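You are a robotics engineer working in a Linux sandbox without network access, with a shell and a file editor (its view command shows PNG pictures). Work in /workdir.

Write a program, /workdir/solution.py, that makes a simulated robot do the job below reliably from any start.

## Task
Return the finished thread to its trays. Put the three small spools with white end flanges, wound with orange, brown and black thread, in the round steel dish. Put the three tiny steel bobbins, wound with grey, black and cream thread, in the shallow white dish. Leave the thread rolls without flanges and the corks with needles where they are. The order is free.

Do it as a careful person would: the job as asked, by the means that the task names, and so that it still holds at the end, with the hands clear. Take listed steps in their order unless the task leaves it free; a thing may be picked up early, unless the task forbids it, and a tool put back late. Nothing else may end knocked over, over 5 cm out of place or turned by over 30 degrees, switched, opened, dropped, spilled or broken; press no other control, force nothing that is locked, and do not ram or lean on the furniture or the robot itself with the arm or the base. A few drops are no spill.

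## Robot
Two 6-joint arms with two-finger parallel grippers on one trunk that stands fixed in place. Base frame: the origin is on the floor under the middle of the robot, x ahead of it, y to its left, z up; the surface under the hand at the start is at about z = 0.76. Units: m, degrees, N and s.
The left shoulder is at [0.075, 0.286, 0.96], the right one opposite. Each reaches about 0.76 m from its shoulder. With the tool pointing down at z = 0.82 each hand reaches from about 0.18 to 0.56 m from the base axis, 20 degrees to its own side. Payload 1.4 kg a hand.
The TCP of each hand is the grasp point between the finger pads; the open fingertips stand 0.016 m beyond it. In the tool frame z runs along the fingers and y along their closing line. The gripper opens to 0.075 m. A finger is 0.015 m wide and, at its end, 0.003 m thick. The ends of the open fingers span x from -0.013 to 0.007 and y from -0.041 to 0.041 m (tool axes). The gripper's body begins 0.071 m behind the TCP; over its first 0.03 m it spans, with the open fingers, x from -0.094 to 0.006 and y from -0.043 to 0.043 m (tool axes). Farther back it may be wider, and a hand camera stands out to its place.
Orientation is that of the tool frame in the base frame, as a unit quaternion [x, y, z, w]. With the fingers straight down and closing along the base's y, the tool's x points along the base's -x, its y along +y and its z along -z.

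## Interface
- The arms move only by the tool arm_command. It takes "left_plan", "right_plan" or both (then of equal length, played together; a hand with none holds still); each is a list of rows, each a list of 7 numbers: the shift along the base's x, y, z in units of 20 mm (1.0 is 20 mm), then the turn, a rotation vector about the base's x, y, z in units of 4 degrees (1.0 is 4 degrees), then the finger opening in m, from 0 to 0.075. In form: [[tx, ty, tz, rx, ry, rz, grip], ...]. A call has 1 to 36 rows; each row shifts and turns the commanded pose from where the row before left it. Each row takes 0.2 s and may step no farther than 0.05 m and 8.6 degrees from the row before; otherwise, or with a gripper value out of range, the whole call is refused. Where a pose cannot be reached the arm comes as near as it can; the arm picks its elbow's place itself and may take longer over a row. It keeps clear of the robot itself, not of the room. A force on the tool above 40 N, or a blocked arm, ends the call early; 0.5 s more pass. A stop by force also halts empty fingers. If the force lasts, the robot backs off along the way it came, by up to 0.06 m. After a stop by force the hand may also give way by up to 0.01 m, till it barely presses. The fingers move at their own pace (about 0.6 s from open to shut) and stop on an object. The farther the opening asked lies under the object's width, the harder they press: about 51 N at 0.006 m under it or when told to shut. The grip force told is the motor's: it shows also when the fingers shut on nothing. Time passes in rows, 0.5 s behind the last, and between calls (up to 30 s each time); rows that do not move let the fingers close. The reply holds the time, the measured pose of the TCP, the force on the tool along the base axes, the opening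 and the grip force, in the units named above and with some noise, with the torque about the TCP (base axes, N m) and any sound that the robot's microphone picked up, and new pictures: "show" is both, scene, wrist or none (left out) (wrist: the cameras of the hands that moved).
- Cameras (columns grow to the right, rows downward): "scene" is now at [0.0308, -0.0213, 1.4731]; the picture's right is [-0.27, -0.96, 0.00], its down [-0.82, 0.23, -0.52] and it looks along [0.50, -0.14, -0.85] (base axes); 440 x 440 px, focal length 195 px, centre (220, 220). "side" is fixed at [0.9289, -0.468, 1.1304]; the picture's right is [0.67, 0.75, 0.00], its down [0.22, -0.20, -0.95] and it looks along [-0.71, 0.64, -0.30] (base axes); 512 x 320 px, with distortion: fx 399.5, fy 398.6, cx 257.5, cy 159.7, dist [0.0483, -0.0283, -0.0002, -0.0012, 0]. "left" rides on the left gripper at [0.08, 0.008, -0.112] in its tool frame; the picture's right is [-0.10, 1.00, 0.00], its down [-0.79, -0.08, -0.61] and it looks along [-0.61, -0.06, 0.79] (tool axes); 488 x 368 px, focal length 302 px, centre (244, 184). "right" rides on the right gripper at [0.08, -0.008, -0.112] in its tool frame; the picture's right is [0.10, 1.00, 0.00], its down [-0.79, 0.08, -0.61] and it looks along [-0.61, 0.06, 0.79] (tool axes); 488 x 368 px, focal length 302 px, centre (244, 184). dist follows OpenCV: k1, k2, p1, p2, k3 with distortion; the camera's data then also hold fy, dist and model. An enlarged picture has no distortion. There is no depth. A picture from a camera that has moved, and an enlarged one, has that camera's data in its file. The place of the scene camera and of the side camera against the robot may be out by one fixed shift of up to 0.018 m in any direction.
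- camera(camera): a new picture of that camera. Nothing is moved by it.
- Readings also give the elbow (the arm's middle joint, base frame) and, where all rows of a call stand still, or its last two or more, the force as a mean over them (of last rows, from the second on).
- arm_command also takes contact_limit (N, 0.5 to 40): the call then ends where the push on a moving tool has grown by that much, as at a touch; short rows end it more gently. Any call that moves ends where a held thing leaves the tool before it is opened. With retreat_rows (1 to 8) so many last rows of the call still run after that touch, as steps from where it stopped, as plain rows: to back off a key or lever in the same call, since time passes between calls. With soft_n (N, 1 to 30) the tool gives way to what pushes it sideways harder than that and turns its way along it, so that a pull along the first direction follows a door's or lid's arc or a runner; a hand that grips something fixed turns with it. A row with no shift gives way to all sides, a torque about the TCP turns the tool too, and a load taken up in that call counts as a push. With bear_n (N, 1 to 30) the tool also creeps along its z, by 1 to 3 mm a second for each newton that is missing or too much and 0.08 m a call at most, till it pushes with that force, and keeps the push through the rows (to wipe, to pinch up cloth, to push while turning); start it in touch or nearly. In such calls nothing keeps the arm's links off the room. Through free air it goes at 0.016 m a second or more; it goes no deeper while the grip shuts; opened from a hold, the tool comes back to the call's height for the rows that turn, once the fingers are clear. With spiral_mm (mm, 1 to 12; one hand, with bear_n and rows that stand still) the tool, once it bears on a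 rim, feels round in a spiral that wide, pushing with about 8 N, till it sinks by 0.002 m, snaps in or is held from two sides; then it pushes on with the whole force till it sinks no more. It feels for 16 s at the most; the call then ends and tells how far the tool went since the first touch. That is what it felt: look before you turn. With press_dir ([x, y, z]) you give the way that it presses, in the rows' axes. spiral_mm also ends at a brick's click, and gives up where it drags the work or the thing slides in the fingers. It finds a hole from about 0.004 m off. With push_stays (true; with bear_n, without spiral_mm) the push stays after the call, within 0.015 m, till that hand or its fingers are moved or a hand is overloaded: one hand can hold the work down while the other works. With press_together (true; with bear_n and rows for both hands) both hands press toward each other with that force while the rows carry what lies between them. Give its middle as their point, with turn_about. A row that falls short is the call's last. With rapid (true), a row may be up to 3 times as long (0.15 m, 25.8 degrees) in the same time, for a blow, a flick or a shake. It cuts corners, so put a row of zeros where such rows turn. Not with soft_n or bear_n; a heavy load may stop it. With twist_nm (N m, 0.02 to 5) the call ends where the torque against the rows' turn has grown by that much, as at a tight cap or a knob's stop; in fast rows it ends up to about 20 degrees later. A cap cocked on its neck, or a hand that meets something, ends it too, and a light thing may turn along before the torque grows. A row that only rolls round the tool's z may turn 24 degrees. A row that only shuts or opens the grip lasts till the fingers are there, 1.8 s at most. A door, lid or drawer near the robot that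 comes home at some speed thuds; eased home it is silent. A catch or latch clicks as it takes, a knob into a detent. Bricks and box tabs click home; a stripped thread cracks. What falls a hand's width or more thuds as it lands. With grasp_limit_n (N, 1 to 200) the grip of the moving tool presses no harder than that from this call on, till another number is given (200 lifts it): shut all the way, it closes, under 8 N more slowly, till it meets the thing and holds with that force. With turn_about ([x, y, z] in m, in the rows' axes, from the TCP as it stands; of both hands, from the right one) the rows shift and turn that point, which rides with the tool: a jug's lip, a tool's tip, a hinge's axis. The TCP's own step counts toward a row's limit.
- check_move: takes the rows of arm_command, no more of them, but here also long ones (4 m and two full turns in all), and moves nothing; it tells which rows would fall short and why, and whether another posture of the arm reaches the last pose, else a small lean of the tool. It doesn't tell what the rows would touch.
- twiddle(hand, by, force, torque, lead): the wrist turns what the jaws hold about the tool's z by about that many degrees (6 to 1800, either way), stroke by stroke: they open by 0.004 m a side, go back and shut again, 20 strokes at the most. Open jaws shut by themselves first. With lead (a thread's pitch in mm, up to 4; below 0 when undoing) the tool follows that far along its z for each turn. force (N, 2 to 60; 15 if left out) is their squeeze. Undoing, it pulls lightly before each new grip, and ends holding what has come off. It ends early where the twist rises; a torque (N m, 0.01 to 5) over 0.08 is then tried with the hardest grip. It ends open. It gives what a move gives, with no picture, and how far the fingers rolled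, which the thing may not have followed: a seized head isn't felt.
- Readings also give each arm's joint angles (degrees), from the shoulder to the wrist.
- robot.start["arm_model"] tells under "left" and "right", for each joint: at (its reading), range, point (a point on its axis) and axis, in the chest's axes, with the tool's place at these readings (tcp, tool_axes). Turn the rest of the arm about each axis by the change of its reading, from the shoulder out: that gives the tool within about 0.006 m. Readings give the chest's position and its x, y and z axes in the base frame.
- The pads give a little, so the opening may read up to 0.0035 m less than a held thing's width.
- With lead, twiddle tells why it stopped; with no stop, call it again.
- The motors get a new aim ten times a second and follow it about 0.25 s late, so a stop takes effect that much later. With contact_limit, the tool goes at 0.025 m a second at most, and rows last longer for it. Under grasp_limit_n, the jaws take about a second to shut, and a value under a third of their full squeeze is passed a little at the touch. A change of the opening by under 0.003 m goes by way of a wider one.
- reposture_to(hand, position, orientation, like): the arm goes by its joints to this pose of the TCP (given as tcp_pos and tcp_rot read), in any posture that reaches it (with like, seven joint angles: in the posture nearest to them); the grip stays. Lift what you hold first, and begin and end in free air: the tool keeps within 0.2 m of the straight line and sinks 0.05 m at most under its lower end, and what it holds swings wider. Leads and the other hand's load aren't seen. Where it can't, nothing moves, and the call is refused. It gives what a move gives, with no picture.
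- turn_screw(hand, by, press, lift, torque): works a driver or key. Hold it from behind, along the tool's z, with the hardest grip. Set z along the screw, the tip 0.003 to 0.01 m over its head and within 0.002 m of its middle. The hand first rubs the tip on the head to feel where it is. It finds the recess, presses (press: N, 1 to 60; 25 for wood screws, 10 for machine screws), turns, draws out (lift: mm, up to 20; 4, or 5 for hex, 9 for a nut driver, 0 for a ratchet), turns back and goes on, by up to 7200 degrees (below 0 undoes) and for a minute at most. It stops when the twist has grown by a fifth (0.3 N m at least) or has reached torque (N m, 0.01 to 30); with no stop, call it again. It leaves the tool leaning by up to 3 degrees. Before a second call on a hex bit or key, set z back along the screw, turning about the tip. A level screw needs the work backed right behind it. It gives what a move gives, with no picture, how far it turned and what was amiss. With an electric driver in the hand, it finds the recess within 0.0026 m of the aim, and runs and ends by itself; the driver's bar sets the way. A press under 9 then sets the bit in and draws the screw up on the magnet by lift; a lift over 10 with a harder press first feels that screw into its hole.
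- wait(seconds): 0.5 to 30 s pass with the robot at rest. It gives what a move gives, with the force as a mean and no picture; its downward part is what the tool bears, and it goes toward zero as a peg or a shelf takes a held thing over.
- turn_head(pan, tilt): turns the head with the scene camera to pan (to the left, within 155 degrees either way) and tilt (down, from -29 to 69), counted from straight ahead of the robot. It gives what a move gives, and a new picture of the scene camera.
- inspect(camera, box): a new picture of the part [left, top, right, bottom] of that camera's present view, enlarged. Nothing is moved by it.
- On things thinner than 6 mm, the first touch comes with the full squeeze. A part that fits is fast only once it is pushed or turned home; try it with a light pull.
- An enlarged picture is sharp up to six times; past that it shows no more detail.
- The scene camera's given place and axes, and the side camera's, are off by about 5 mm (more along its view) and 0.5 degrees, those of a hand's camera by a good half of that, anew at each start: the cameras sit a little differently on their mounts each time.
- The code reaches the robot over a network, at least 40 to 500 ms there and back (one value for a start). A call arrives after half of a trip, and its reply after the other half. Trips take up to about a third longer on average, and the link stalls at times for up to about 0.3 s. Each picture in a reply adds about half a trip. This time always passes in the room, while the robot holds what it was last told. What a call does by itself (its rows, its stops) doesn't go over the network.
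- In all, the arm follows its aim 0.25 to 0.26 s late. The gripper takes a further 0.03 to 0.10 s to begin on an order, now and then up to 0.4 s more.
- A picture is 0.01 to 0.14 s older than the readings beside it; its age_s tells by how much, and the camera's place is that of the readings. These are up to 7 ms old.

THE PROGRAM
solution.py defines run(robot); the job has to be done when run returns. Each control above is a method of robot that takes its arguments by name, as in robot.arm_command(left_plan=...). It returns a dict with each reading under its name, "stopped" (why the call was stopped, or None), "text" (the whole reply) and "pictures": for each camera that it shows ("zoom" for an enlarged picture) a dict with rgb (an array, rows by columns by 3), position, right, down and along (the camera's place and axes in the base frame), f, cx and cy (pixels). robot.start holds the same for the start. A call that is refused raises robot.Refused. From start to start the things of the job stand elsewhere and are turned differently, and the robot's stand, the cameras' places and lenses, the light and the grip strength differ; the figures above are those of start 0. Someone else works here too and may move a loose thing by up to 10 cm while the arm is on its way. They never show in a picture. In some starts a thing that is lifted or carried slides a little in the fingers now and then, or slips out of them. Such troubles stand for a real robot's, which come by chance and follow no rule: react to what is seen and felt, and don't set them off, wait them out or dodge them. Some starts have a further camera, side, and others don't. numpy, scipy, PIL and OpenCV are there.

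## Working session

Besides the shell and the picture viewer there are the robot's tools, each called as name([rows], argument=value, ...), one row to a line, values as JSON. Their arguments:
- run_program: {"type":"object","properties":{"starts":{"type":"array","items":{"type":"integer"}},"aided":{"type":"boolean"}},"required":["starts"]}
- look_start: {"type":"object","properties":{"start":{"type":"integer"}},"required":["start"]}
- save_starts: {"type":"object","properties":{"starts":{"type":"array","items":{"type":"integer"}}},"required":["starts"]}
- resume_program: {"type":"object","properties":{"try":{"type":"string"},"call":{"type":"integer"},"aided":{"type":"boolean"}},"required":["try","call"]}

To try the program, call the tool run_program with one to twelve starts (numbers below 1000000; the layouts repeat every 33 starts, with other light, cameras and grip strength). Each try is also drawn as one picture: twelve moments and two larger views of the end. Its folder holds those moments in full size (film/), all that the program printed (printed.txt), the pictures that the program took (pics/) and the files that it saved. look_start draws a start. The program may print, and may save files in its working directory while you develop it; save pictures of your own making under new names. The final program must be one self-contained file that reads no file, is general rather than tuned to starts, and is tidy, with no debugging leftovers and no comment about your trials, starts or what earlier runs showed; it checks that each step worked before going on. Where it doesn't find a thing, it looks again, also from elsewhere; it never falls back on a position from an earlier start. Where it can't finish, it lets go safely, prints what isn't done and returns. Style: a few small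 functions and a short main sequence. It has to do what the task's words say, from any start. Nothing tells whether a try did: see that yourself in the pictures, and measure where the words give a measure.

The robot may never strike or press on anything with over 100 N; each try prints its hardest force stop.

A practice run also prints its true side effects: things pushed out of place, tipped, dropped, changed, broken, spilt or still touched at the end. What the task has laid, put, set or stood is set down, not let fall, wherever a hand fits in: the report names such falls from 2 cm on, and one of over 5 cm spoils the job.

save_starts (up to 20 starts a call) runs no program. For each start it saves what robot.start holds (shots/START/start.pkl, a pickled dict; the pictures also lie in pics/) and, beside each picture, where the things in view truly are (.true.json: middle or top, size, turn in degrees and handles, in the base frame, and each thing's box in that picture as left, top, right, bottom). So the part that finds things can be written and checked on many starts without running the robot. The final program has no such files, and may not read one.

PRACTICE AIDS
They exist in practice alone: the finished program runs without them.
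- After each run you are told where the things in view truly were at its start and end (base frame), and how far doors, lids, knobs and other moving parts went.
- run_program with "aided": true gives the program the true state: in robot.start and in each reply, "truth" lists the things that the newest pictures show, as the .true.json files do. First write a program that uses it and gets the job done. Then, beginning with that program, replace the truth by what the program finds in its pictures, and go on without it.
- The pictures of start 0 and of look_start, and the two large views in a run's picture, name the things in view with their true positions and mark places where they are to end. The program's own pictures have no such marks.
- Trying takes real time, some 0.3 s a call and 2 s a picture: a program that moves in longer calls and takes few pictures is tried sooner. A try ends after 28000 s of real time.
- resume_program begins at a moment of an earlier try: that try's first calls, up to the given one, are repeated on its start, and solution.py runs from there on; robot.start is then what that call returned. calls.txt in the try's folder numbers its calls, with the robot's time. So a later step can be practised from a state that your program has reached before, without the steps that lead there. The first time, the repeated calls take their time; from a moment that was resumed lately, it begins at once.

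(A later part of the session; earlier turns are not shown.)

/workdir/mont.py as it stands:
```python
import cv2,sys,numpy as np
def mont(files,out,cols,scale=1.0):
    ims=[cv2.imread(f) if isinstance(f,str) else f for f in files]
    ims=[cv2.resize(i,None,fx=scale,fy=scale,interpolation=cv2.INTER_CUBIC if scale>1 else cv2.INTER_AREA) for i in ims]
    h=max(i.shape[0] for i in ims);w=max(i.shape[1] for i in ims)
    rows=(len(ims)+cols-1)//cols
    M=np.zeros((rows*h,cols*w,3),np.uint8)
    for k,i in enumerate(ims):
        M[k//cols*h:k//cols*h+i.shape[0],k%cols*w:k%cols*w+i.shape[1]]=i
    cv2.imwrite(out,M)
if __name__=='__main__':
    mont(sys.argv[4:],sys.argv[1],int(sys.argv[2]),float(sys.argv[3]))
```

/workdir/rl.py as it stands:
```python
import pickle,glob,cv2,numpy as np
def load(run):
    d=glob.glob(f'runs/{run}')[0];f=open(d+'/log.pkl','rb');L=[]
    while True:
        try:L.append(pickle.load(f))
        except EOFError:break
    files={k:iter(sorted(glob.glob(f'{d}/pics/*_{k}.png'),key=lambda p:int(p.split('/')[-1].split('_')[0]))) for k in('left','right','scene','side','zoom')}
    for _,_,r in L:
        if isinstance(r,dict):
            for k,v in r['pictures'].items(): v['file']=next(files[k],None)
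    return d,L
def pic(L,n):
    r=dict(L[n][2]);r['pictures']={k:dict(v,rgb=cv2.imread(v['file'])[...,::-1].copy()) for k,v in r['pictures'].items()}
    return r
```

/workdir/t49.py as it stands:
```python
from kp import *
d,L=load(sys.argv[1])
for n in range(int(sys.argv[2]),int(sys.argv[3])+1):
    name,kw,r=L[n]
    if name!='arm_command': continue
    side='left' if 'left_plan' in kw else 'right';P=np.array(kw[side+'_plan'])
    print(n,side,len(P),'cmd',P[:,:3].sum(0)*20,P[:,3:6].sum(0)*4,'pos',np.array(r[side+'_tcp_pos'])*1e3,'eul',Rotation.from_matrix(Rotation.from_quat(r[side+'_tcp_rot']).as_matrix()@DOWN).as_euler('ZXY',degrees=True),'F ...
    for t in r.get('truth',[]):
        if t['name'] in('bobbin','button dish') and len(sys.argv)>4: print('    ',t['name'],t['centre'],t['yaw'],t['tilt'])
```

run_program(starts=[387000,262866,745092,510206,326554,36445,463244,918885])

```text
start 387000: the program ran to its end; ended at 803 s after 354 calls; force stops 0; side effects: none; picture: runs/022_start387000/film.png
truly, at the start (base frame, m): thread spool middle [0.332, -0.003, 0.777], turned -96.0 degrees; bobbin dish middle [0.405, 0.13, 0.781], turned -90.0 degrees; thread spool middle [0.476, 0.002, 0.777], turned -94.0 degrees; thread spool middle [0.411, -0.003, 0.777], turned -96.0 degrees; bobbin middle [0.477, -0.106, 0.77], turned -86.0 degrees; button dish middle [0.54, 0.11, 0.772], turned -90.0 degrees; bobbin middle [0.441, -0.104, 0.77], turned -75.0 degrees; bobbin middle [0.406, -0.079, 0.766], turned -9.0 degrees; sewing needle middle [0.296, -0.111, 0.787], turned 56.0 degrees; sewing needle middle [0.291, -0.102, 0.785], turned 57.0 degrees; sewing needle middle [0.294, -0.116, 0.781], turned 56.0 degrees; sewing needle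 middle [0.289, -0.121, 0.779], turned 57.0 degrees; sewing needle middle [0.295, -0.108, 0.78], turned 56.0 degrees; sewing needle middle [0.289, -0.112, 0.774], turned 57.0 degrees; sewing needle middle [0.294, -0.098, 0.777], turned 57.0 degrees; sewing needle middle [0.293, -0.103, 0.772], turned 57.0 degrees
truly, at the end (base frame, m): thread spool middle [0.383, 0.101, 0.791], turned 55.0 degrees; bobbin dish middle [0.405, 0.13, 0.781], turned -90.0 degrees; thread spool middle [0.389, 0.166, 0.791], turned 117.0 degrees; thread spool middle [0.429, 0.117, 0.791], turned 39.0 degrees; bobbin middle [0.564, 0.118, 0.779], turned 135.0 degrees; button dish middle [0.54, 0.11, 0.772], turned -90.0 degrees; bobbin middle [0.526, 0.119, 0.778], turned 88.0 degrees; bobbin middle [0.533, 0.096, 0.774], turned -108.0 degrees; zip tape middle [0.319, -0.344, 0.761], turned to 0.0 degrees (shut 0.0, open 100.0); bag lining middle [0.334, 0.416, 0.775], its own corners [[0.227, 0.535, 0.774], [0.232, 0.303, 0.774], [0.425, 0.302, 0.776], [0.42, 0.535, 0.776]], 100% lying open; zip pull middle [0.273, -0.341, 0.765], turned to -0.0 degrees (shut 0.0, open 165.0); zip tape middle [0.379, -0.352, 0.762], turned to -0.0 degrees (shut 0.0, open 100.0); zip tape middle [0.304, -0.311, 0.763], turned to -0.0 degrees (shut 0.0, open 100.0); fine metal zip middle [0.367, -0.311, 0.764], turned -90.0 degrees; felt-covered pressing board middle [0.33, 0.42, 0.767], turned -90.0 degrees; zip tape middle [0.259, -0.342, 0.762], turned to 0.0 degrees (shut 0.0, open 100.0)
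truly, parts that move: zip tape turns from 0 (shut) to 100 (open) degrees: 0 at the start, 0 to 0 on the way, 0 at the end; zip tape turns from 0 (shut) to 100 (open) degrees: -0 at the start, -0 to -0 on the way, -0 at the end; zip pull turns from 0 (shut) to 165 (open) degrees: -0 at the start, -0 to -0 on the way, -0 at the end; zip tape turns from 0 (shut) to 100 (open) degrees: -0 at the start, -0 to -0 on the way, -0 at the end; zip tape turns from 0 (shut) to 100 (open) degrees: 0 at the start, 0 to 0 on the way, 0 at the end; zip slider slides from 0 (shut) to 312 (open) mm: -0 at the start, -0 to -0 on the way, -0 at the end; zip tape turns from 0 (shut) to 100 (open) degrees: 0 at the start, 0 to 0.8 on the way, 0.8 at the end; zip tape turns from 0 (shut) to 100 (open) degrees: -0 at the start, -0 to -0 on the way, -0 at the end
FAULT dish [-16.8  20.7   0. ]
FAULT drop spool [415.3  32.1  85.9  -0.8   3.3  -6.8]
Looking again: the fingers are empty
FAULT ghost [21.6  4.7  0. ]
Looking again: the spool is not where it was
Looking again: the spool is not where it was
Done: all spools and bobbins are in their dishes

start 262866: the program ran to its end; ended at 688 s after 340 calls; force stops 0; side effects: none; picture: runs/022_start262866/film.png
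truly, at the start (base frame, m): thread spool middle [0.382, -0.003, 0.777], turned -96.0 degrees; bobbin dish middle [0.455, 0.13, 0.781], turned -90.0 degrees; thread spool middle [0.526, 0.002, 0.777], turned -94.0 degrees; thread spool middle [0.461, -0.003, 0.777], turned -96.0 degrees; bobbin middle [0.527, -0.106, 0.77], turned -86.0 degrees; button dish middle [0.59, 0.11, 0.772], turned -90.0 degrees; bobbin middle [0.491, -0.104, 0.77], turned -75.0 degrees; bobbin middle [0.423, -0.101, 0.766], turned 13.0 degrees; sewing needle middle [0.346, -0.111, 0.787], turned 56.0 degrees; sewing needle middle [0.341, -0.102, 0.785], turned 57.0 degrees; sewing needle middle [0.344, -0.116, 0.781], turned 56.0 degrees; sewing needle middle [0.339, -0.121, 0.779], turned 57.0 degrees; sewing needle middle [0.345, -0.108, 0.78], turned 56.0 degrees; printed needle cork middle [0.295, -0.111, 0.775], turned 64.0 degrees; sewing needle middle [0.344, -0.098, 0.777], turned 57.0 degrees; sewing needle middle [0.339, -0.112, 0.774], turned 57.0 degrees
truly, at the end (base frame, m): thread spool middle [0.413, 0.142, 0.791], turned 165.0 degrees; bobbin dish middle [0.455, 0.13, 0.781], turned -90.0 degrees; thread spool middle [0.465, 0.164, 0.791], turned -48.0 degrees; thread spool middle [0.437, 0.103, 0.791], turned 129.0 degrees; bobbin middle [0.57, 0.115, 0.79], turned -69.0 degrees; button dish middle [0.59, 0.11, 0.772], turned -90.0 degrees; bobbin middle [0.587, 0.099, 0.779], turned -47.0 degrees; bobbin middle [0.57, 0.117, 0.774], turned 73.0 degrees; zip pull middle [0.323, -0.341, 0.765], turned to -0.0 degrees (shut 0.0, open 165.0); zip slider middle [0.312, -0.341, 0.762], slid to -0.0 (shut 0.0, open 0.312); zip tape middle [0.309, -0.342, 0.762],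 turned to 0.0 degrees (shut 0.0, open 100.0); bag lining middle [0.384, 0.416, 0.775], its own corners [[0.277, 0.535, 0.774], [0.282, 0.303, 0.774], [0.475, 0.302, 0.776], [0.47, 0.535, 0.776]], 100% lying open; zip tape middle [0.369, -0.344, 0.761], turned to 0.0 degrees (shut 0.0, open 100.0); zip tape middle [0.354, -0.311, 0.763], turned to -0.0 degrees (shut 0.0, open 100.0); zip tape middle [0.286, -0.309, 0.764], turned to 0.0 degrees (shut 0.0, open 100.0); felt-covered pressing board middle [0.38, 0.42, 0.767], turned -90.0 degrees
truly, parts that move: zip pull turns from 0 (shut) to 165 (open) degrees: -0 at the start, -0 to -0 on the way, -0 at the end; zip slider slides from 0 (shut) to 312 (open) mm: -0 at the start, -0 to -0 on the way, -0 at the end; zip tape turns from 0 (shut) to 100 (open) degrees: 0 at the start, 0 to 0 on the way, 0 at the end; zip tape turns from 0 (shut) to 100 (open) degrees: 0 at the start, 0 to 0 on the way, 0 at the end; zip tape turns from 0 (shut) to 100 (open) degrees: -0 at the start, -0 to -0 on the way, -0 at the end; zip tape turns from 0 (shut) to 100 (open) degrees: 0 at the start, 0 to 0 on the way, 0 at the end; zip tape turns from 0 (shut) to 100 (open) degrees: 0 at the start, 0 to 0 on the way, 0 at the end; zip tape turns from 0 (shut) to 100 (open) degrees: -0 at the start, -0 to -0 on the way, -0 at the end
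FAULT drop spool [505.3  82.   90.7  -7.3  -1.  -28.3]
Looking again: the fingers are empty
FAULT ghost [18.2 32.5  0. ]
Looking again: the bobbin is not where it was
FAULT dish [-22.   18.3   0. ]
Not done: 1 of 3 bobbins seen in the white dish, 0 outside it

start 745092: the program ran to its end; ended at 1050 s after 682 calls; force stops 1, the hardest at 40 N; side effects: none; picture: runs/022_start745092/film.png
truly, at the start (base frame, m): thread spool middle [0.282, -0.053, 0.777], turned -96.0 degrees; bobbin dish middle [0.355, 0.08, 0.781], turned -90.0 degrees; thread spool middle [0.426, -0.048, 0.777], turned -94.0 degrees; thread spool middle [0.361, -0.053, 0.777], turned -96.0 degrees; bobbin middle [0.427, -0.156, 0.77], turned -86.0 degrees; button dish middle [0.49, 0.06, 0.772], turned -90.0 degrees; bobbin middle [0.391, -0.154, 0.77], turned -75.0 degrees; bobbin middle [0.334, -0.155, 0.766], turned 136.0 degrees; zip pull middle [0.362, -0.212, 0.766], turned to -0.0 degrees (shut 0.0, open 165.0); zip tape middle [0.351, -0.23, 0.762], turned to -0.7 degrees (shut 0.0, open 100.0); antique brass zip middle [0.363, -0.248, 0.761], turned -90.0 degrees; zip slider middle [0.375, -0.213, 0.763], slid to 0.0 (shut 0.0, open 0.179); zip slider middle [0.39, -0.268, 0.763], slid to 0.0 (shut 0.0, open 0.14); zip tape middle [0.351, -0.287, 0.763], turned to 0.0 degrees (shut 0.0, open 100.0); zip pull middle [0.403, -0.269, 0.765], turned to -0.0 degrees (shut 0.0, open 165.0); zip tape middle [0.39, -0.265, 0.762], turned to -1.0 degrees (shut 0.0, open 100.0)
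truly, at the end (base frame, m): thread spool middle [0.366, 0.047, 0.791], turned 111.0 degrees; bobbin dish middle [0.355, 0.08, 0.781], turned -90.0 degrees; thread spool middle [0.357, 0.12, 0.791], turned -90.0 degrees; thread spool middle [0.32, 0.075, 0.791], turned -129.0 degrees; bobbin middle [0.49, 0.039, 0.778], turned 152.0 degrees; button dish middle [0.49, 0.06, 0.772], turned -90.0 degrees; bobbin middle [0.472, 0.053, 0.778], turned -31.0 degrees; bobbin middle [0.498, 0.075, 0.774], turned 28.0 degrees; bag lining middle [0.284, 0.366, 0.775], its own corners [[0.177, 0.485, 0.774], [0.182, 0.253, 0.774], [0.375, 0.252, 0.776], [0.37, 0.485, 0.776]], 100% lying open; fine metal zip middle [0.317, -0.361, 0.764], turned -90.0 degrees; zip tape middle [0.312, -0.343, 0.762], turned to -0.0 degrees (shut 0.0, open 100.0); felt-covered pressing board middle [0.28, 0.37, 0.767], turned -90.0 degrees; zip tape middle [0.314, -0.314, 0.762], turned to 0.0 degrees (shut 0.0, open 100.0); long two-way metal zip middle [0.352, -0.332, 0.761], turned -90.0 degrees; zip tape middle [0.296, -0.328, 0.761], turned to -0.0 degrees (shut 0.0, open 100.0); zip pull middle [0.378, -0.369, 0.768], turned to -0.0 degrees (shut 0.0, open 165.0)
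truly, parts that move: zip pull turns from 0 (shut) to 165 (open) degrees: -0 at the start, -0 to -0 on the way, -0 at the end; zip tape turns from 0 (shut) to 100 (open) degrees: -0.7 at the start, -0.7 to -0.7 on the way, -0.7 at the end; zip slider slides from 0 (shut) to 179 (open) mm: 0 at the start, 0 to 0 on the way, 0 at the end; zip slider slides from 0 (shut) to 140 (open) mm: 0 at the start, 0 to 0 on the way, 0 at the end; zip tape turns from 0 (shut) to 100 (open) degrees: 0 at the start, 0 to 0 on the way, 0 at the end; zip pull turns from 0 (shut) to 165 (open) degrees: -0 at the start, -0 to -0 on the way, -0 at the end; zip tape turns from 0 (shut) to 100 (open) degrees: -1 at the start, -1 to -1 on the way, -1 at the end; zip pull turns from 0 (shut) to 165 (open) degrees: -0 at the start, -0 to -0 on the way, -0 at the end
FAULT dish [-67.  -22.4   0. ]
Looking again: the steel dish is not where it was
FAULT drop spool [409.5  23.3  90.5  -2.2  -0.4 -15. ]
Looking again: the fingers are empty
FAULT ghost [32.7 -1.8  0. ]
Looking again: the bobbin is not where it was
Looking again: the right arm was stopped: stopped in row 2 (right hand): the force on the tool passed its limit at 40 N (the readings are from after the stop); the commanded pose is now the measured one
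FAULT drop spool [402.2  38.   90.9 120.9  -6.3   1.5]
Looking again: the fingers are empty
FAULT sticky
Looking again: FAULT sticky
Done: all spools and bobbins are in their dishes

start 510206: the program ran to its end; ended at 1305 s after 727 calls; force stops 0; side effects: bobbin black was dropped, not set down; bobbin was let fall 11 cm into its place; picture: runs/022_start510206/film.png
truly, at the start (base frame, m): thread spool middle [0.332, 0.047, 0.777], turned -96.0 degrees; bobbin dish middle [0.405, 0.18, 0.781], turned -90.0 degrees; thread spool middle [0.476, 0.052, 0.777], turned -94.0 degrees; thread spool middle [0.411, 0.047, 0.777], turned -96.0 degrees; bobbin middle [0.477, -0.056, 0.77], turned -86.0 degrees; button dish middle [0.54, 0.16, 0.772], turned -90.0 degrees; bobbin middle [0.441, -0.054, 0.77], turned -75.0 degrees; bobbin middle [0.398, -0.056, 0.766], turned 5.0 degrees; sewing needle middle [0.296, -0.061, 0.787], turned 56.0 degrees; sewing needle middle [0.292, -0.052, 0.785], turned 57.0 degrees; sewing needle middle [0.294, -0.066, 0.781], turned 56.0 degrees; sewing needle middle [0.295, -0.058, 0.78], turned 56.0 degrees; sewing needle middle [0.289, -0.071, 0.779], turned 57.0 degrees; printed needle cork middle [0.245, -0.061, 0.775], turned 64.0 degrees; sewing needle middle [0.294, -0.048, 0.777], turned 57.0 degrees; sewing needle middle [0.289, -0.062, 0.774], turned 57.0 degrees
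truly, at the end (base frame, m): thread spool middle [0.365, 0.174, 0.791], turned 179.0 degrees; bobbin dish middle [0.405, 0.18, 0.781], turned -90.0 degrees; thread spool middle [0.41, 0.147, 0.791], turned -149.0 degrees; thread spool middle [0.432, 0.213, 0.791], turned 53.0 degrees; bobbin middle [0.524, 0.169, 0.78], turned -29.0 degrees; button dish middle [0.54, 0.16, 0.772], turned -90.0 degrees; bobbin middle [0.382, 0.29, 0.784], turned 41.0 degrees; bobbin middle [0.525, 0.151, 0.774], turned 50.0 degrees; zip tape middle [0.379, -0.302, 0.762], turned to -0.0 degrees (shut 0.0, open 100.0); bag lining middle [0.334, 0.466, 0.775], its own corners [[0.227, 0.585, 0.774], [0.232, 0.353, 0.774], [0.425, 0.352, 0.776], [0.42, 0.585, 0.777]], 100% lying open; zip tape middle [0.319, -0.294, 0.761], turned to 0.0 degrees (shut 0.0, open 100.0); stiff leather panel middle [0.26, -0.465, 0.761], turned -87.0 degrees; stiff leather panel middle [0.42, -0.465, 0.761], turned -92.0 degrees; felt-covered pressing board middle [0.33, 0.47, 0.767], turned -90.0 degrees; zip pull middle [0.273, -0.291, 0.765], turned to -0.0 degrees (shut 0.0, open 165.0); zip tape middle [0.259, -0.292, 0.762], turned to 0.0 degrees (shut 0.0, open 100.0)
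truly, parts that move: zip tape turns from 0 (shut) to 100 (open) degrees: 0 at the start, 0 to 0 on the way, 0 at the end; zip tape turns from 0 (shut) to 100 (open) degrees: -0 at the start, -0 to -0 on the way, -0 at the end; zip pull turns from 0 (shut) to 165 (open) degrees: -0 at the start, -0 to -0 on the way, -0 at the end; zip slider slides from 0 (shut) to 312 (open) mm: -0 at the start, -0 to -0 on the way, -0 at the end; zip tape turns from 0 (shut) to 100 (open) degrees: 0 at the start, 0 to 0 on the way, 0 at the end; zip tape turns from 0 (shut) to 100 (open) degrees: -0 at the start, -0 to -0 on the way, -0 at the end; zip tape turns from 0 (shut) to 100 (open) degrees: 0.8 at the start, 0.8 to 0.8 on the way, 0.8 at the end; zip tape turns from 0 (shut) to 100 (open) degrees: -0.5 at the start, -0.6 to -0.5 on the way, -0.5 at the end
FAULT drop spool [348.1  82.3  87.4  82.6  -1.8  -3.7]
Looking again: the fingers are empty
FAULT ghost [-37.1 -51.8   0. ]
Looking again: the spool is not where it was
FAULT dish [-54.8 -24.5   0. ]
Looking again: the white dish is not where it was
FAULT drop bobbin [396.5 309.8 130.1   0.1   0.9  -1.6]
Looking again: the fingers are empty
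Looking again: something is in the fingers' way
Looking again: the bobbin is not where it was
Looking again: something is in the fingers' way
Looking again: the bobbin is not where it was
Looking again: the fingers are empty
Looking again: the bobbin is not where it was
Looking again: something is in the fingers' way
Looking again: the bobbin is not where it was
Not done: 1 of 3 bobbins seen in the white dish, 0 outside it

start 326554: the program ran to its end; ended at 835 s after 396 calls; force stops 0; side effects: none; picture: runs/022_start326554/film.png
truly, at the start (base frame, m): thread spool middle [0.332, -0.003, 0.777], turned -96.0 degrees; bobbin dish middle [0.405, 0.13, 0.781], turned -90.0 degrees; thread spool middle [0.476, 0.002, 0.777], turned -94.0 degrees; thread spool middle [0.411, -0.003, 0.777], turned -96.0 degrees; bobbin middle [0.477, -0.106, 0.77], turned -86.0 degrees; button dish middle [0.54, 0.11, 0.772], turned -90.0 degrees; bobbin middle [0.441, -0.104, 0.77], turned -75.0 degrees; bobbin middle [0.387, -0.079, 0.766], turned 138.0 degrees; sewing needle middle [0.296, -0.111, 0.787], turned 56.0 degrees; sewing needle middle [0.291, -0.102, 0.785], turned 57.0 degrees; sewing needle middle [0.294, -0.116, 0.781], turned 56.0 degrees; sewing needle middle [0.289, -0.121, 0.779], turned 57.0 degrees; sewing needle middle [0.295, -0.108, 0.78], turned 56.0 degrees; sewing needle middle [0.289, -0.112, 0.774], turned 57.0 degrees; sewing needle middle [0.294, -0.098, 0.777], turned 57.0 degrees; printed needle cork middle [0.245, -0.111, 0.775], turned 64.0 degrees
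truly, at the end (base frame, m): thread spool middle [0.382, 0.104, 0.791], turned -127.0 degrees; bobbin dish middle [0.405, 0.13, 0.781], turned -90.0 degrees; thread spool middle [0.438, 0.127, 0.791], turned -117.0 degrees; thread spool middle [0.387, 0.16, 0.791], turned -20.0 degrees; bobbin middle [0.538, 0.127, 0.779], turned -5.0 degrees; button dish middle [0.539, 0.108, 0.772], turned -92.0 degrees; bobbin middle [0.516, 0.12, 0.779], turned -124.0 degrees; bobbin middle [0.548, 0.091, 0.774], turned -39.0 degrees; bag lining middle [0.334, 0.416, 0.775], its own corners [[0.227, 0.535, 0.774], [0.232, 0.303, 0.774], [0.425, 0.302, 0.776], [0.42, 0.535, 0.776]], 100% lying open; zip tape middle [0.319, -0.344, 0.761], turned to 0.0 degrees (shut 0.0, open 100.0); felt-covered pressing board middle [0.33, 0.42, 0.767], turned -90.0 degrees; zip pull middle [0.273, -0.341, 0.765], turned to -0.0 degrees (shut 0.0, open 165.0); zip tape middle [0.304, -0.311, 0.763], turned to -0.1 degrees (shut 0.0, open 100.0); zip tape middle [0.379, -0.352, 0.762], turned to -0.0 degrees (shut 0.0, open 100.0); fine metal zip middle [0.367, -0.311, 0.764], turned -90.0 degrees; zip slider middle [0.262, -0.341, 0.762], slid to -0.0 (shut 0.0, open 0.312)
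truly, parts that move: zip tape turns from 0 (shut) to 100 (open) degrees: 0 at the start, 0 to 0 on the way, 0 at the end; zip tape turns from 0 (shut) to 100 (open) degrees: -0 at the start, -0 to -0 on the way, -0 at the end; zip pull turns from 0 (shut) to 165 (open) degrees: -0 at the start, -0 to -0 on the way, -0 at the end; zip tape turns from 0 (shut) to 100 (open) degrees: -0 at the start, -0.1 to -0 on the way, -0.1 at the end; zip slider slides from 0 (shut) to 312 (open) mm: -0 at the start, -0 to -0 on the way, -0 at the end; zip tape turns from 0 (shut) to 100 (open) degrees: 0 at the start, 0 to 0 on the way, 0 at the end; zip tape turns from 0 (shut) to 100 (open) degrees: -0 at the start, -0 to -0 on the way, -0 at the end; zip tape turns from 0 (shut) to 100 (open) degrees: 0.8 at the start, 0.8 to 0.8 on the way, 0.8 at the end
FAULT drop bobbin [389.4 -77.8  81.2 -63.4   0.3   1.5]
Looking again: the fingers are empty
FAULT dish [-33.5 -38.9   0. ]
Looking again: the white dish is not where it was
FAULT drop bobbin [440.3 -48.7 125.9  -0.2   0.3   0.9]
Looking again: the fingers are empty
FAULT ghost [ 57.1 -16.2   0. ]
Looking again: the bobbin is not where it was
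Done: all spools and bobbins are in their dishes

start 36445: the program ran to its end; ended at 811 s after 401 calls; force stops 0; side effects: spool orange was dropped, not set down; thread spool was let fall 5 cm into its place; picture: runs/022_start36445/film.png
truly, at the start (base frame, m): thread spool middle [0.332, -0.003, 0.777], turned -96.0 degrees; bobbin dish middle [0.405, 0.13, 0.781], turned -90.0 degrees; thread spool middle [0.476, 0.002, 0.777], turned -94.0 degrees; thread spool middle [0.411, -0.003, 0.777], turned -96.0 degrees; bobbin middle [0.477, -0.106, 0.77], turned -86.0 degrees; button dish middle [0.54, 0.11, 0.772], turned -90.0 degrees; bobbin middle [0.441, -0.104, 0.77], turned -75.0 degrees; bobbin middle [0.393, -0.1, 0.766], turned -79.0 degrees; sewing needle middle [0.296, -0.111, 0.787], turned 56.0 degrees; sewing needle middle [0.291, -0.102, 0.785], turned 57.0 degrees; sewing needle middle [0.294, -0.116, 0.781], turned 56.0 degrees; sewing needle middle [0.295, -0.108, 0.78], turned 56.0 degrees; sewing needle middle [0.289, -0.121, 0.779], turned 57.0 degrees; sewing needle middle [0.294, -0.098, 0.777], turned 57.0 degrees; sewing needle middle [0.289, -0.112, 0.774], turned 57.0 degrees; sewing needle middle [0.358, -0.054, 0.785], turned 43.0 degrees
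truly, at the end (base frame, m): thread spool middle [0.434, 0.16, 0.791], turned -139.0 degrees; bobbin dish middle [0.405, 0.129, 0.781], turned -89.0 degrees; thread spool middle [0.395, 0.153, 0.803], turned -131.0 degrees; thread spool middle [0.369, 0.113, 0.791], turned -139.0 degrees; bobbin middle [0.528, 0.092, 0.785], turned -147.0 degrees; button dish middle [0.54, 0.11, 0.772], turned -90.0 degrees; bobbin middle [0.533, 0.113, 0.774], turned 153.0 degrees; bobbin middle [0.531, 0.092, 0.774], turned 180.0 degrees; bag lining middle [0.334, 0.416, 0.775], its own corners [[0.227, 0.535, 0.774], [0.232, 0.303, 0.774], [0.425, 0.302, 0.776], [0.42, 0.535, 0.776]], 100% lying open; felt-covered pressing board middle [0.33, 0.42, 0.767], turned -90.0 degrees; zip tape middle [0.319, -0.344, 0.761], turned to 0.0 degrees (shut 0.0, open 100.0); zip tape middle [0.304, -0.311, 0.763], turned to -0.0 degrees (shut 0.0, open 100.0); zip tape middle [0.379, -0.352, 0.762], turned to -0.0 degrees (shut 0.0, open 100.0); zip pull middle [0.273, -0.341, 0.765], turned to -0.0 degrees (shut 0.0, open 165.0); fine metal zip middle [0.367, -0.311, 0.764], turned -90.0 degrees; zip slider middle [0.262, -0.341, 0.762], slid to -0.0 (shut 0.0, open 0.312)
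truly, parts that move: zip tape turns from 0 (shut) to 100 (open) degrees: 0 at the start, 0 to 0 on the way, 0 at the end; zip tape turns from 0 (shut) to 100 (open) degrees: -0 at the start, -0 to -0 on the way, -0 at the end; zip pull turns from 0 (shut) to 165 (open) degrees: -0 at the start, -0 to -0 on the way, -0 at the end; zip tape turns from 0 (shut) to 100 (open) degrees: -0 at the start, -0 to -0 on the way, -0 at the end; zip tape turns from 0 (shut) to 100 (open) degrees: 0 at the start, 0 to 0 on the way, 0 at the end; zip slider slides from 0 (shut) to 312 (open) mm: -0 at the start, -0 to -0 on the way, -0 at the end; zip tape turns from 0 (shut) to 100 (open) degrees: -0 at the start, -0 to -0 on the way, -0 at the end; zip tape turns from 0 (shut) to 100 (open) degrees: 0 at the start, 0 to 0 on the way, 0 at the end
FAULT drop spool [368.8  76.9  86.5 -95.3  -0.   -9.7]
Looking again: the fingers are empty
Looking again: the spool does not get down
FAULT ghost [-25.1 -21.1   0. ]
Looking again: the bobbin is not where it was
FAULT dish [-35.2  -0.3   0. ]
FAULT drop bobbin [459.  -31.9  83.  105.9  -2.1   1. ]
Looking again: the fingers are empty
Not done: 2 of 3 spools seen in the steel dish, 0 outside it; 2 of 3 bobbins seen in the white dish, 0 outside it

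start 463244: the program ran to its end; ended at 1167 s after 571 calls; force stops 0; side effects: bobbin black was dropped, not set down; bobbin was let fall 9 cm into its place; picture: runs/022_start463244/film.png
truly, at the start (base frame, m): thread spool middle [0.332, -0.003, 0.777], turned -96.0 degrees; bobbin dish middle [0.405, 0.13, 0.781], turned -90.0 degrees; thread spool middle [0.476, 0.002, 0.777], turned -94.0 degrees; thread spool middle [0.411, -0.003, 0.777], turned -96.0 degrees; bobbin middle [0.477, -0.106, 0.77], turned -86.0 degrees; button dish middle [0.54, 0.11, 0.772], turned -90.0 degrees; bobbin middle [0.441, -0.104, 0.77], turned -75.0 degrees; bobbin middle [0.372, -0.1, 0.766], turned -96.0 degrees; linen thread roll middle [0.254, -0.005, 0.779], turned -92.0 degrees; sewing needle middle [0.296, -0.111, 0.787], turned 56.0 degrees; sewing needle middle [0.291, -0.102, 0.785], turned 57.0 degrees; sewing needle middle [0.294, -0.116, 0.781], turned 56.0 degrees; sewing needle middle [0.289, -0.121, 0.779], turned 57.0 degrees; sewing needle middle [0.295, -0.108, 0.78], turned 56.0 degrees; sewing needle middle [0.289, -0.112, 0.774], turned 57.0 degrees; sewing needle middle [0.294, -0.098, 0.777], turned 57.0 degrees
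truly, at the end (base frame, m): thread spool middle [0.373, 0.1, 0.791], turned -138.0 degrees; bobbin dish middle [0.405, 0.13, 0.781], turned -90.0 degrees; thread spool middle [0.404, 0.154, 0.791], turned 156.0 degrees; thread spool middle [0.43, 0.107, 0.791], turned -114.0 degrees; bobbin middle [0.518, 0.088, 0.778], turned -123.0 degrees; button dish middle [0.538, 0.111, 0.772], turned -89.0 degrees; bobbin middle [0.454, 0.256, 0.78], turned -161.0 degrees; bobbin middle [0.535, 0.127, 0.774], turned -84.0 degrees; bag lining middle [0.334, 0.416, 0.775], its own corners [[0.227, 0.535, 0.774], [0.232, 0.303, 0.774], [0.425, 0.302, 0.776], [0.42, 0.535, 0.776]], 100% lying open; felt-covered pressing board middle [0.33, 0.42, 0.767], turned -90.0 degrees; zip tape middle [0.319, -0.344, 0.761], turned to 0.0 degrees (shut 0.0, open 100.0); zip pull middle [0.273, -0.341, 0.765], turned to -0.0 degrees (shut 0.0, open 165.0); zip tape middle [0.304, -0.311, 0.763], turned to -0.0 degrees (shut 0.0, open 100.0); zip tape middle [0.379, -0.352, 0.762], turned to -0.0 degrees (shut 0.0, open 100.0); zip slider middle [0.262, -0.341, 0.762], slid to -0.0 (shut 0.0, open 0.312); zip tape middle [0.259, -0.342, 0.762], turned to 0.0 degrees (shut 0.0, open 100.0)
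truly, parts that move: zip tape turns from 0 (shut) to 100 (open) degrees: 0 at the start, 0 to 0 on the way, 0 at the end; zip tape turns from 0 (shut) to 100 (open) degrees: -0 at the start, -0 to -0 on the way, -0 at the end; zip tape turns from 0 (shut) to 100 (open) degrees: -0 at the start, -0 to -0 on the way, -0 at the end; zip slider slides from 0 (shut) to 312 (open) mm: -0 at the start, -0 to -0 on the way, -0 at the end; zip tape turns from 0 (shut) to 100 (open) degrees: 0 at the start, 0 to 0 on the way, 0 at the end; zip pull turns from 0 (shut) to 165 (open) degrees: -0 at the start, -0 to -0 on the way, -0 at the end; zip tape turns from 0 (shut) to 100 (open) degrees: -0 at the start, -0 to -0 on the way, -0 at the end; zip tape turns from 0 (shut) to 100 (open) degrees: 0 at the start, 0 to 0 on the way, 0 at the end
FAULT drop spool [476.1  15.7  92.  -15.2  -8.1 -21.8]
Looking again: the fingers are empty
FAULT dish [-17.4  13.5   0. ]
FAULT ghost [-40.   43.8   0. ]
Looking again: the bobbin is not where it was
Looking again: the bobbin clings to a finger
FAULT drop bobbin [356.  239.1 129.4  -0.2  -2.8  -2. ]
Looking again: the bobbin clings to a finger
Looking again: the fingers are empty
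Looking again: the bobbin is not where it was
Looking again: the bobbin is not where it was
Looking again: something is in the fingers' way
Looking again: the bobbin is not where it was
Looking again: the bobbin is not where it was
Not done: 3 of 3 bobbins seen in the white dish, 1 outside it

start 918885: the program ran to its end; ended at 894 s after 399 calls; force stops 0; side effects: cork plain was pushed out of place; picture: runs/022_start918885/film.png
truly, at the start (base frame, m): thread spool middle [0.382, -0.053, 0.777], turned -96.0 degrees; bobbin dish middle [0.455, 0.08, 0.781], turned -90.0 degrees; thread spool middle [0.526, -0.048, 0.777], turned -94.0 degrees; thread spool middle [0.461, -0.053, 0.777], turned -96.0 degrees; bobbin middle [0.527, -0.156, 0.77], turned -86.0 degrees; button dish middle [0.59, 0.06, 0.772], turned -90.0 degrees; bobbin middle [0.491, -0.154, 0.77], turned -75.0 degrees; bobbin middle [0.419, -0.139, 0.766], turned 147.0 degrees; sewing needle middle [0.346, -0.161, 0.787], turned 56.0 degrees; sewing needle middle [0.341, -0.152, 0.785], turned 57.0 degrees; sewing needle middle [0.344, -0.166, 0.781], turned 56.0 degrees; printed needle cork middle [0.295, -0.161, 0.775], turned 64.0 degrees; sewing needle middle [0.345, -0.158, 0.78], turned 56.0 degrees; sewing needle middle [0.339, -0.171, 0.779], turned 57.0 degrees; linen thread roll middle [0.302, -0.112, 0.777], turned -102.0 degrees; sewing needle middle [0.344, -0.148, 0.777], turned 57.0 degrees
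truly, at the end (base frame, m): thread spool middle [0.482, 0.11, 0.791], turned -139.0 degrees; bobbin dish middle [0.455, 0.08, 0.781], turned -90.0 degrees; thread spool middle [0.423, 0.085, 0.791], turned 172.0 degrees; thread spool middle [0.466, 0.052, 0.791], turned -154.0 degrees; bobbin middle [0.568, 0.064, 0.774], turned 131.0 degrees; button dish middle [0.59, 0.06, 0.772], turned -90.0 degrees; bobbin middle [0.566, 0.048, 0.778], turned 180.0 degrees; bobbin middle [0.595, 0.037, 0.774], turned 75.0 degrees; zip pull middle [0.323, -0.391, 0.765], turned to -0.0 degrees (shut 0.0, open 165.0); zip tape middle [0.354, -0.361, 0.763], turned to -0.1 degrees (shut 0.0, open 100.0); zip slider middle [0.312, -0.391, 0.762], slid to -0.0 (shut 0.0, open 0.312); zip tape middle [0.286, -0.359, 0.764], turned to 0.0 degrees (shut 0.0, open 100.0); zip tape middle [0.351, -0.339, 0.762], turned to 0.0 degrees (shut 0.0, open 100.0); zip tape middle [0.309, -0.392, 0.762], turned to 0.0 degrees (shut 0.0, open 100.0); bag lining middle [0.384, 0.366, 0.775], its own corners [[0.277, 0.485, 0.774], [0.282, 0.253, 0.774], [0.475, 0.252, 0.776], [0.47, 0.485, 0.776]], 100% lying open; zip tape middle [0.29, -0.335, 0.763], turned to -0.0 degrees (shut 0.0, open 100.0)
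truly, parts that move: zip pull turns from 0 (shut) to 165 (open) degrees: -0 at the start, -0 to -0 on the way, -0 at the end; zip tape turns from 0 (shut) to 100 (open) degrees: -0 at the start, -0.1 to -0 on the way, -0.1 at the end; zip slider slides from 0 (shut) to 312 (open) mm: -0 at the start, -0 to -0 on the way, -0 at the end; zip tape turns from 0 (shut) to 100 (open) degrees: 0 at the start, 0 to 0 on the way, 0 at the end; zip tape turns from 0 (shut) to 100 (open) degrees: 0 at the start, 0 to 0 on the way, 0 at the end; zip tape turns from 0 (shut) to 100 (open) degrees: 0 at the start, 0 to 0 on the way, 0 at the end; zip tape turns from 0 (shut) to 100 (open) degrees: -0 at the start, -0.5 to -0 on the way, -0.5 at the end; zip tape turns from 0 (shut) to 100 (open) degrees: 0 at the start, 0 to 0 on the way, 0 at the end
FAULT ghost [ -8.7 -22.7   0. ]
Looking again: the spool is not where it was
FAULT drop bobbin [470.2 -90.2  80.3 -73.2  -1.2   0. ]
Looking again: the fingers are empty
FAULT dish [-63.6  21.5   0. ]
Looking again: the white dish is not where it was
FAULT drop spool [416.6  -0.9  83.4  75.6   2.2   1.4]
Looking again: the fingers are empty
Done: all spools and bobbins are in their dishes
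```

```bash
cd /workdir && cat core_v15.py harness.py > solution.py; grep -n "clings" runs/022_start463244/dev.txt; grep -v "shift z13[0-9] \[0. 0. 0" runs/022_start463244/dev.txt | sed 's/  */ /g; s/ | sp[^|]*//g; s/| sp[^|]*//g' | awk '/RELEASE/{buf=""} {buf=buf"\n"$0} /clings|are empty/{print buf; buf=""}' | cut -c1-230 | tail -50
```

```text
154:[268 656s] TROUBLE the bobbin clings to a finger
169:[300 731s] TROUBLE the bobbin clings to a finger

[114 275s] RELEASE steel dish [419.2 166.1 45.8 -68.8 8.7 -10.8] cost 0.8
[115 280s] shift z91 [-2.4 1.2 -5.8] F [-3.9, 3.2, -2.1]
[116 282s] FAULT drop spool [476.1 15.7 92. -15.2 -8.1 -21.8]
[117 285s] shift z92 [0. 0. 0.] F [0.4, -0.1, 0.6]
[118 290s] TROUBLE the fingers are empty

[256 621s] RELEASE white dish [ 539.7 127.7 35.8 -126.8 6.1 0.9] cost 0.4
[258 628s] shift z81 [ 0.8 -2.3 5.9] F [0.4, -0.2, 0.0]
[261 637s] fit white dish [-2.4 -4.4 -2.2] 0.88 0.94
[263 641s] fit white dish [-0.5 -1.7 -0.5] 0.86 0.89
[264 645s] shift z61 [-1.4 1.3 -2. ] F [-0.7, 1.0, -0.4]
[265 648s] shift z36 [1.9 0.1 1.3] F [-1.3, 0.7, -0.2]
[265 648s] shift z36 [0. 0. 1.3] F [-1.3, 0.7, -0.2]
[266 650s] grip 17.9 -> 17.9 [ 541.7 127.5 37.2 -126.8 6.2 1. ]
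[267 653s] shift z94 [-1. -0.9 0.8] F [-5.2, 2.8, -1.3]
[268 656s] grip 0.0 -> 8.9 [ 537.2 129.3 94.7 -126.8 6.1 1. ]
[268 656s] TROUBLE the bobbin clings to a finger

[287 670s] RELEASE table [ 405.5 9.6 27.1 -120.2 1.4 -0.2] cost 10.3
[288 688s] FAULT drop bobbin [356. 239.1 129.4 -0.2 -2.8 -2. ]
[289 690s] shift z129 [0. 0. 0.] F [-2.2, 0.5, -0.5]
[292 701s] look 0.46 off [ 7.2 -4.1 4.8] skew [-0.5 -1.7 2. ] at [ 407.9 6.8 73.7 -120.6 1.5 0.3]
[294 708s] look 0.43 off [ 7.2 -4.1 4.8] skew [-0.5 -1.7 2. ] at [ 404.8 11. 57.8 -120.2 0.9 -0. ]
[295 714s] shift z52 [-0.3 0.2 -2.4] F [-3.2, 2.7, -0.1]
[296 717s] shift z27 [ 1.5 -0.7 3.3] F [2.2, -1.3, 1.0]
[296 717s] shift z27 [0. 0. 3.3] F [2.2, -1.3, 1.0]
[297 718s] grip 17.8 -> 18.0 [ 406.6 8.4 30.3 -120. 1.3 -0. ]
[299 727s] shift z88 [-0.4 0.6 -4.4] F [1.2, -1.3, -1.1]
[300 731s] grip 0.0 -> 8.7 [ 404.6 10.5 82.7 -120.1 0.5 -0.1]
[300 731s] TROUBLE the bobbin clings to a finger

[319 745s] RELEASE table [412. -10.3 27.2 54.3 1. 0.2] cost 10.3
[320 761s] NOTE stopped in row 8 (left hand): the held thing left the tool; the commanded pose is now the measured one []
[320 761s] TROUBLE the fingers are empty
```

```bash
cd /workdir && sed -n 128,145p runs/022_start463244/dev.txt | cut -c1-200; cat t33.py; ls runs/022_start463244/pics | grep -E "^(25[0-9]|26[0-9]|29[0-9]|30[0-9])_.*png" | head -30; python - <<'E'
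from kp import *
d,L=load('022_start463244')
print([n for n in range(240,325) if L[n][0]=='arm_command' and L[n][2]['pictures']])
for n in (256,257,258,265,266,267,268,269,287,288,289,290,291,296,297,298,299,300,301,320):
    if L[n][0]=='arm_command': r=L[n][2];print(n,r['left_gripper_width'],r['left_finger_force'],r['stopped'],[l for l in r['text'].split('\n') if 'sound' in l])
E
```

```text
[225 547s]   grip 0.0 -> 0.0 [520.   70.6  79.  148.6 -28.1   0. ]
[245 562s] SCENE (40, 58) st[413.7 129.6  21. ]U 0.76 | wh[549.3 108.7  12. ]U 0.80 | sp[438.6 105.9  31. ]159/0 24.25 | sp[412.  154.2  31. ]65/0 12.43 | sp[382.3  97.3  31. ]128/0 8.96 | bo[ 450.2 -
[245 562s] GRASP left [447.8 -98.2  21.8 -74.    2.1 -28.6] open 29 cost 1.9
[245 562s]   shift z130 [0. 0. 0.] F [1.3, 0.0, 0.3]
[248 591s]   look 0.49 off [ 4.4 -3.7  2.2] skew [-1.  -1.7  2. ] at [446.  -97.8  91.2 -74.4   1.2 -28.2]
[248 591s]   fit bobbin [ 0.2  2.2 -0.1] 0.82 0.64
[250 598s]   look 0.42 off [ 4.1 -3.2  2.5] skew [-0.9 -1.8  1.9] at [447.  -94.2  59.3 -74.    1.9 -28.3]
[250 598s]   fit bobbin [ 0.2  2.4 -0.2] 0.70 0.65
[252 607s]   shift z45 [-1.1  0.8 -1.6] F [-3.8, 2.8, 0.1]
[253 608s]   look 0.35 off [ 4.8 -2.3  2.5] skew [-0.8 -1.7  2.2] at [446.9 -94.4  42.9 -73.7   1.8 -28.4]
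[253 608s]   fit bobbin [-0.3  3.   0. ] 0.71 0.67
[253 608s]   shift z44 [ 0.2  1.  -0.6] F [-1.9, 1.9, -0.4]
[254 615s]   shift z32 [ 1.5 -0.1  0.6] F [-4.9, 4.7, 2.0]
[255 618s]   shift z22 [-0.9  0.7 -1.5] F [-3.9, 2.5, 0.1]
[255 618s]   shift z22 [-0.9  0.7 -1.5] F [-3.9, 2.5, 0.1]
[256 621s]   grip 0.0 -> 8.9 [ 456.5 -101.3   32.5  -73.     3.4  -29.8]
[256 621s] RELEASE white dish [ 539.7  127.7   35.8 -126.8    6.1    0.9] cost 0.4
[258 628s]   shift z81 [ 0.8 -2.3  5.9] F [0.4, -0.2, 0.0]
from kp import *
ims=[]
for a in sys.argv[1:]:
    run,ns=a.split(':');d,L=load(run)
    for n in map(int,ns.split(',')):
        while not [k for k in L[n][2]['pictures'] if k in('left','right')]:n+=1
        im=list(pic(L,n)['pictures'].values())[0]['rgb'][...,::-1].copy();im=np.uint8(255*(im/255)**.7);cv2.putText(im,f'{run} {n}',(4,360),0,.55,(0,255,255),1);ims.append(im)
mont(ims,'v/a.png',3,1.2)
258_scene.png
259_zoom.png
260_zoom.png
261_zoom.png
262_zoom.png
263_zoom.png
264_zoom.png
265_zoom.png
266_zoom.png
267_scene.png
268_zoom.png
269_zoom.png
293_left.png
295_left.png
302_scene.png
303_zoom.png
304_zoom.png
305_zoom.png
306_zoom.png
307_zoom.png
308_zoom.png
309_zoom.png
[248, 250, 253, 261, 263, 292, 294]
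256 0.0089 6.1 None []
257 0.0089 5.8 None []
258 0.0089 5.8 None []
265 0.0089 6.1 None []
266 0.0179 0.1 None []
267 0.0179 0.0 None []
268 0.0089 7.6 None []
269 0.0087 7.2 None []
288 0.0089 6.5 None []
289 0.0208 0.2 None []
290 0.0088 7.4 None []
291 0.0088 7.4 None []
296 0.0088 7.6 None []
297 0.018 0.1 None []
298 0.0427 0.1 None []
299 0.0427 0.1 None []
300 0.0087 8.1 None []
301 0.0087 6.6 None []
320 0.0001 0.1 stopped in row 8 (left hand): the held thing left the tool; the commanded pose is now the measured one []
```

```bash
cd /workdir && python t33.py 022_start463244:250,253,261,263,292,294; python t49.py 022_start463244 253 258
```

```text
253 left 1 cmd [0. 0. 0.] [0. 0. 0.] pos [442.1 -92.1 800.4] eul [-75.9   0.4 -27.2] F [-1.9, 1.9, -0.4] J [43.8, 57.3, 0.0, 61.8, 37.2, 76.3, -29.2]
254 left 10 cmd [  0.3  -0.4 -10.6] [0. 0. 0.] pos [443.9 -92.6 790.4] eul [-75.7   0.7 -27.5] F [-4.9, 4.7, 2.0] J [43.8, 58.2, 0.0, 62.5, 35.3, 76.4, -29.2]
255 left 10 cmd [ -1.2  -0.3 -11.1] [0. 0. 0.] pos [441.8 -92.2 777.8] eul [-75.7   0.4 -27.1] F [-3.9, 2.5, 0.1] J [43.9, 59.2, 0.0, 63.4, 33.7, 76.4, -29.0]
256 left 3 cmd [0. 0. 0.] [0. 0. 0.] pos [451.4 -96.  790. ] eul [-75.3   2.  -28.5] F [0.0, -0.6, 2.3] J [43.7, 58.6, 0.0, 62.2, 33.4, 77.1, -29.2]
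257 left 15 cmd [ 0.   0.  48.3] [0. 0. 0.] pos [442.2 -91.2 821. ] eul [-75.5   0.4 -26.6] F [4.2, -4.4, -0.3] J [43.9, 56.2, 0.0, 58.9, 41.7, 76.8, -29.1]
258 left 11 cmd [ 9.2 -4.8 17.3] [0. 0. 0.] pos [452.2 -98.3 844.2] eul [-75.7   0.9 -27.1] F [0.4, -0.2, 0.0] J [43.7, 58.1, 0.0, 50.1, 47.8, 76.7, -29.3]
```

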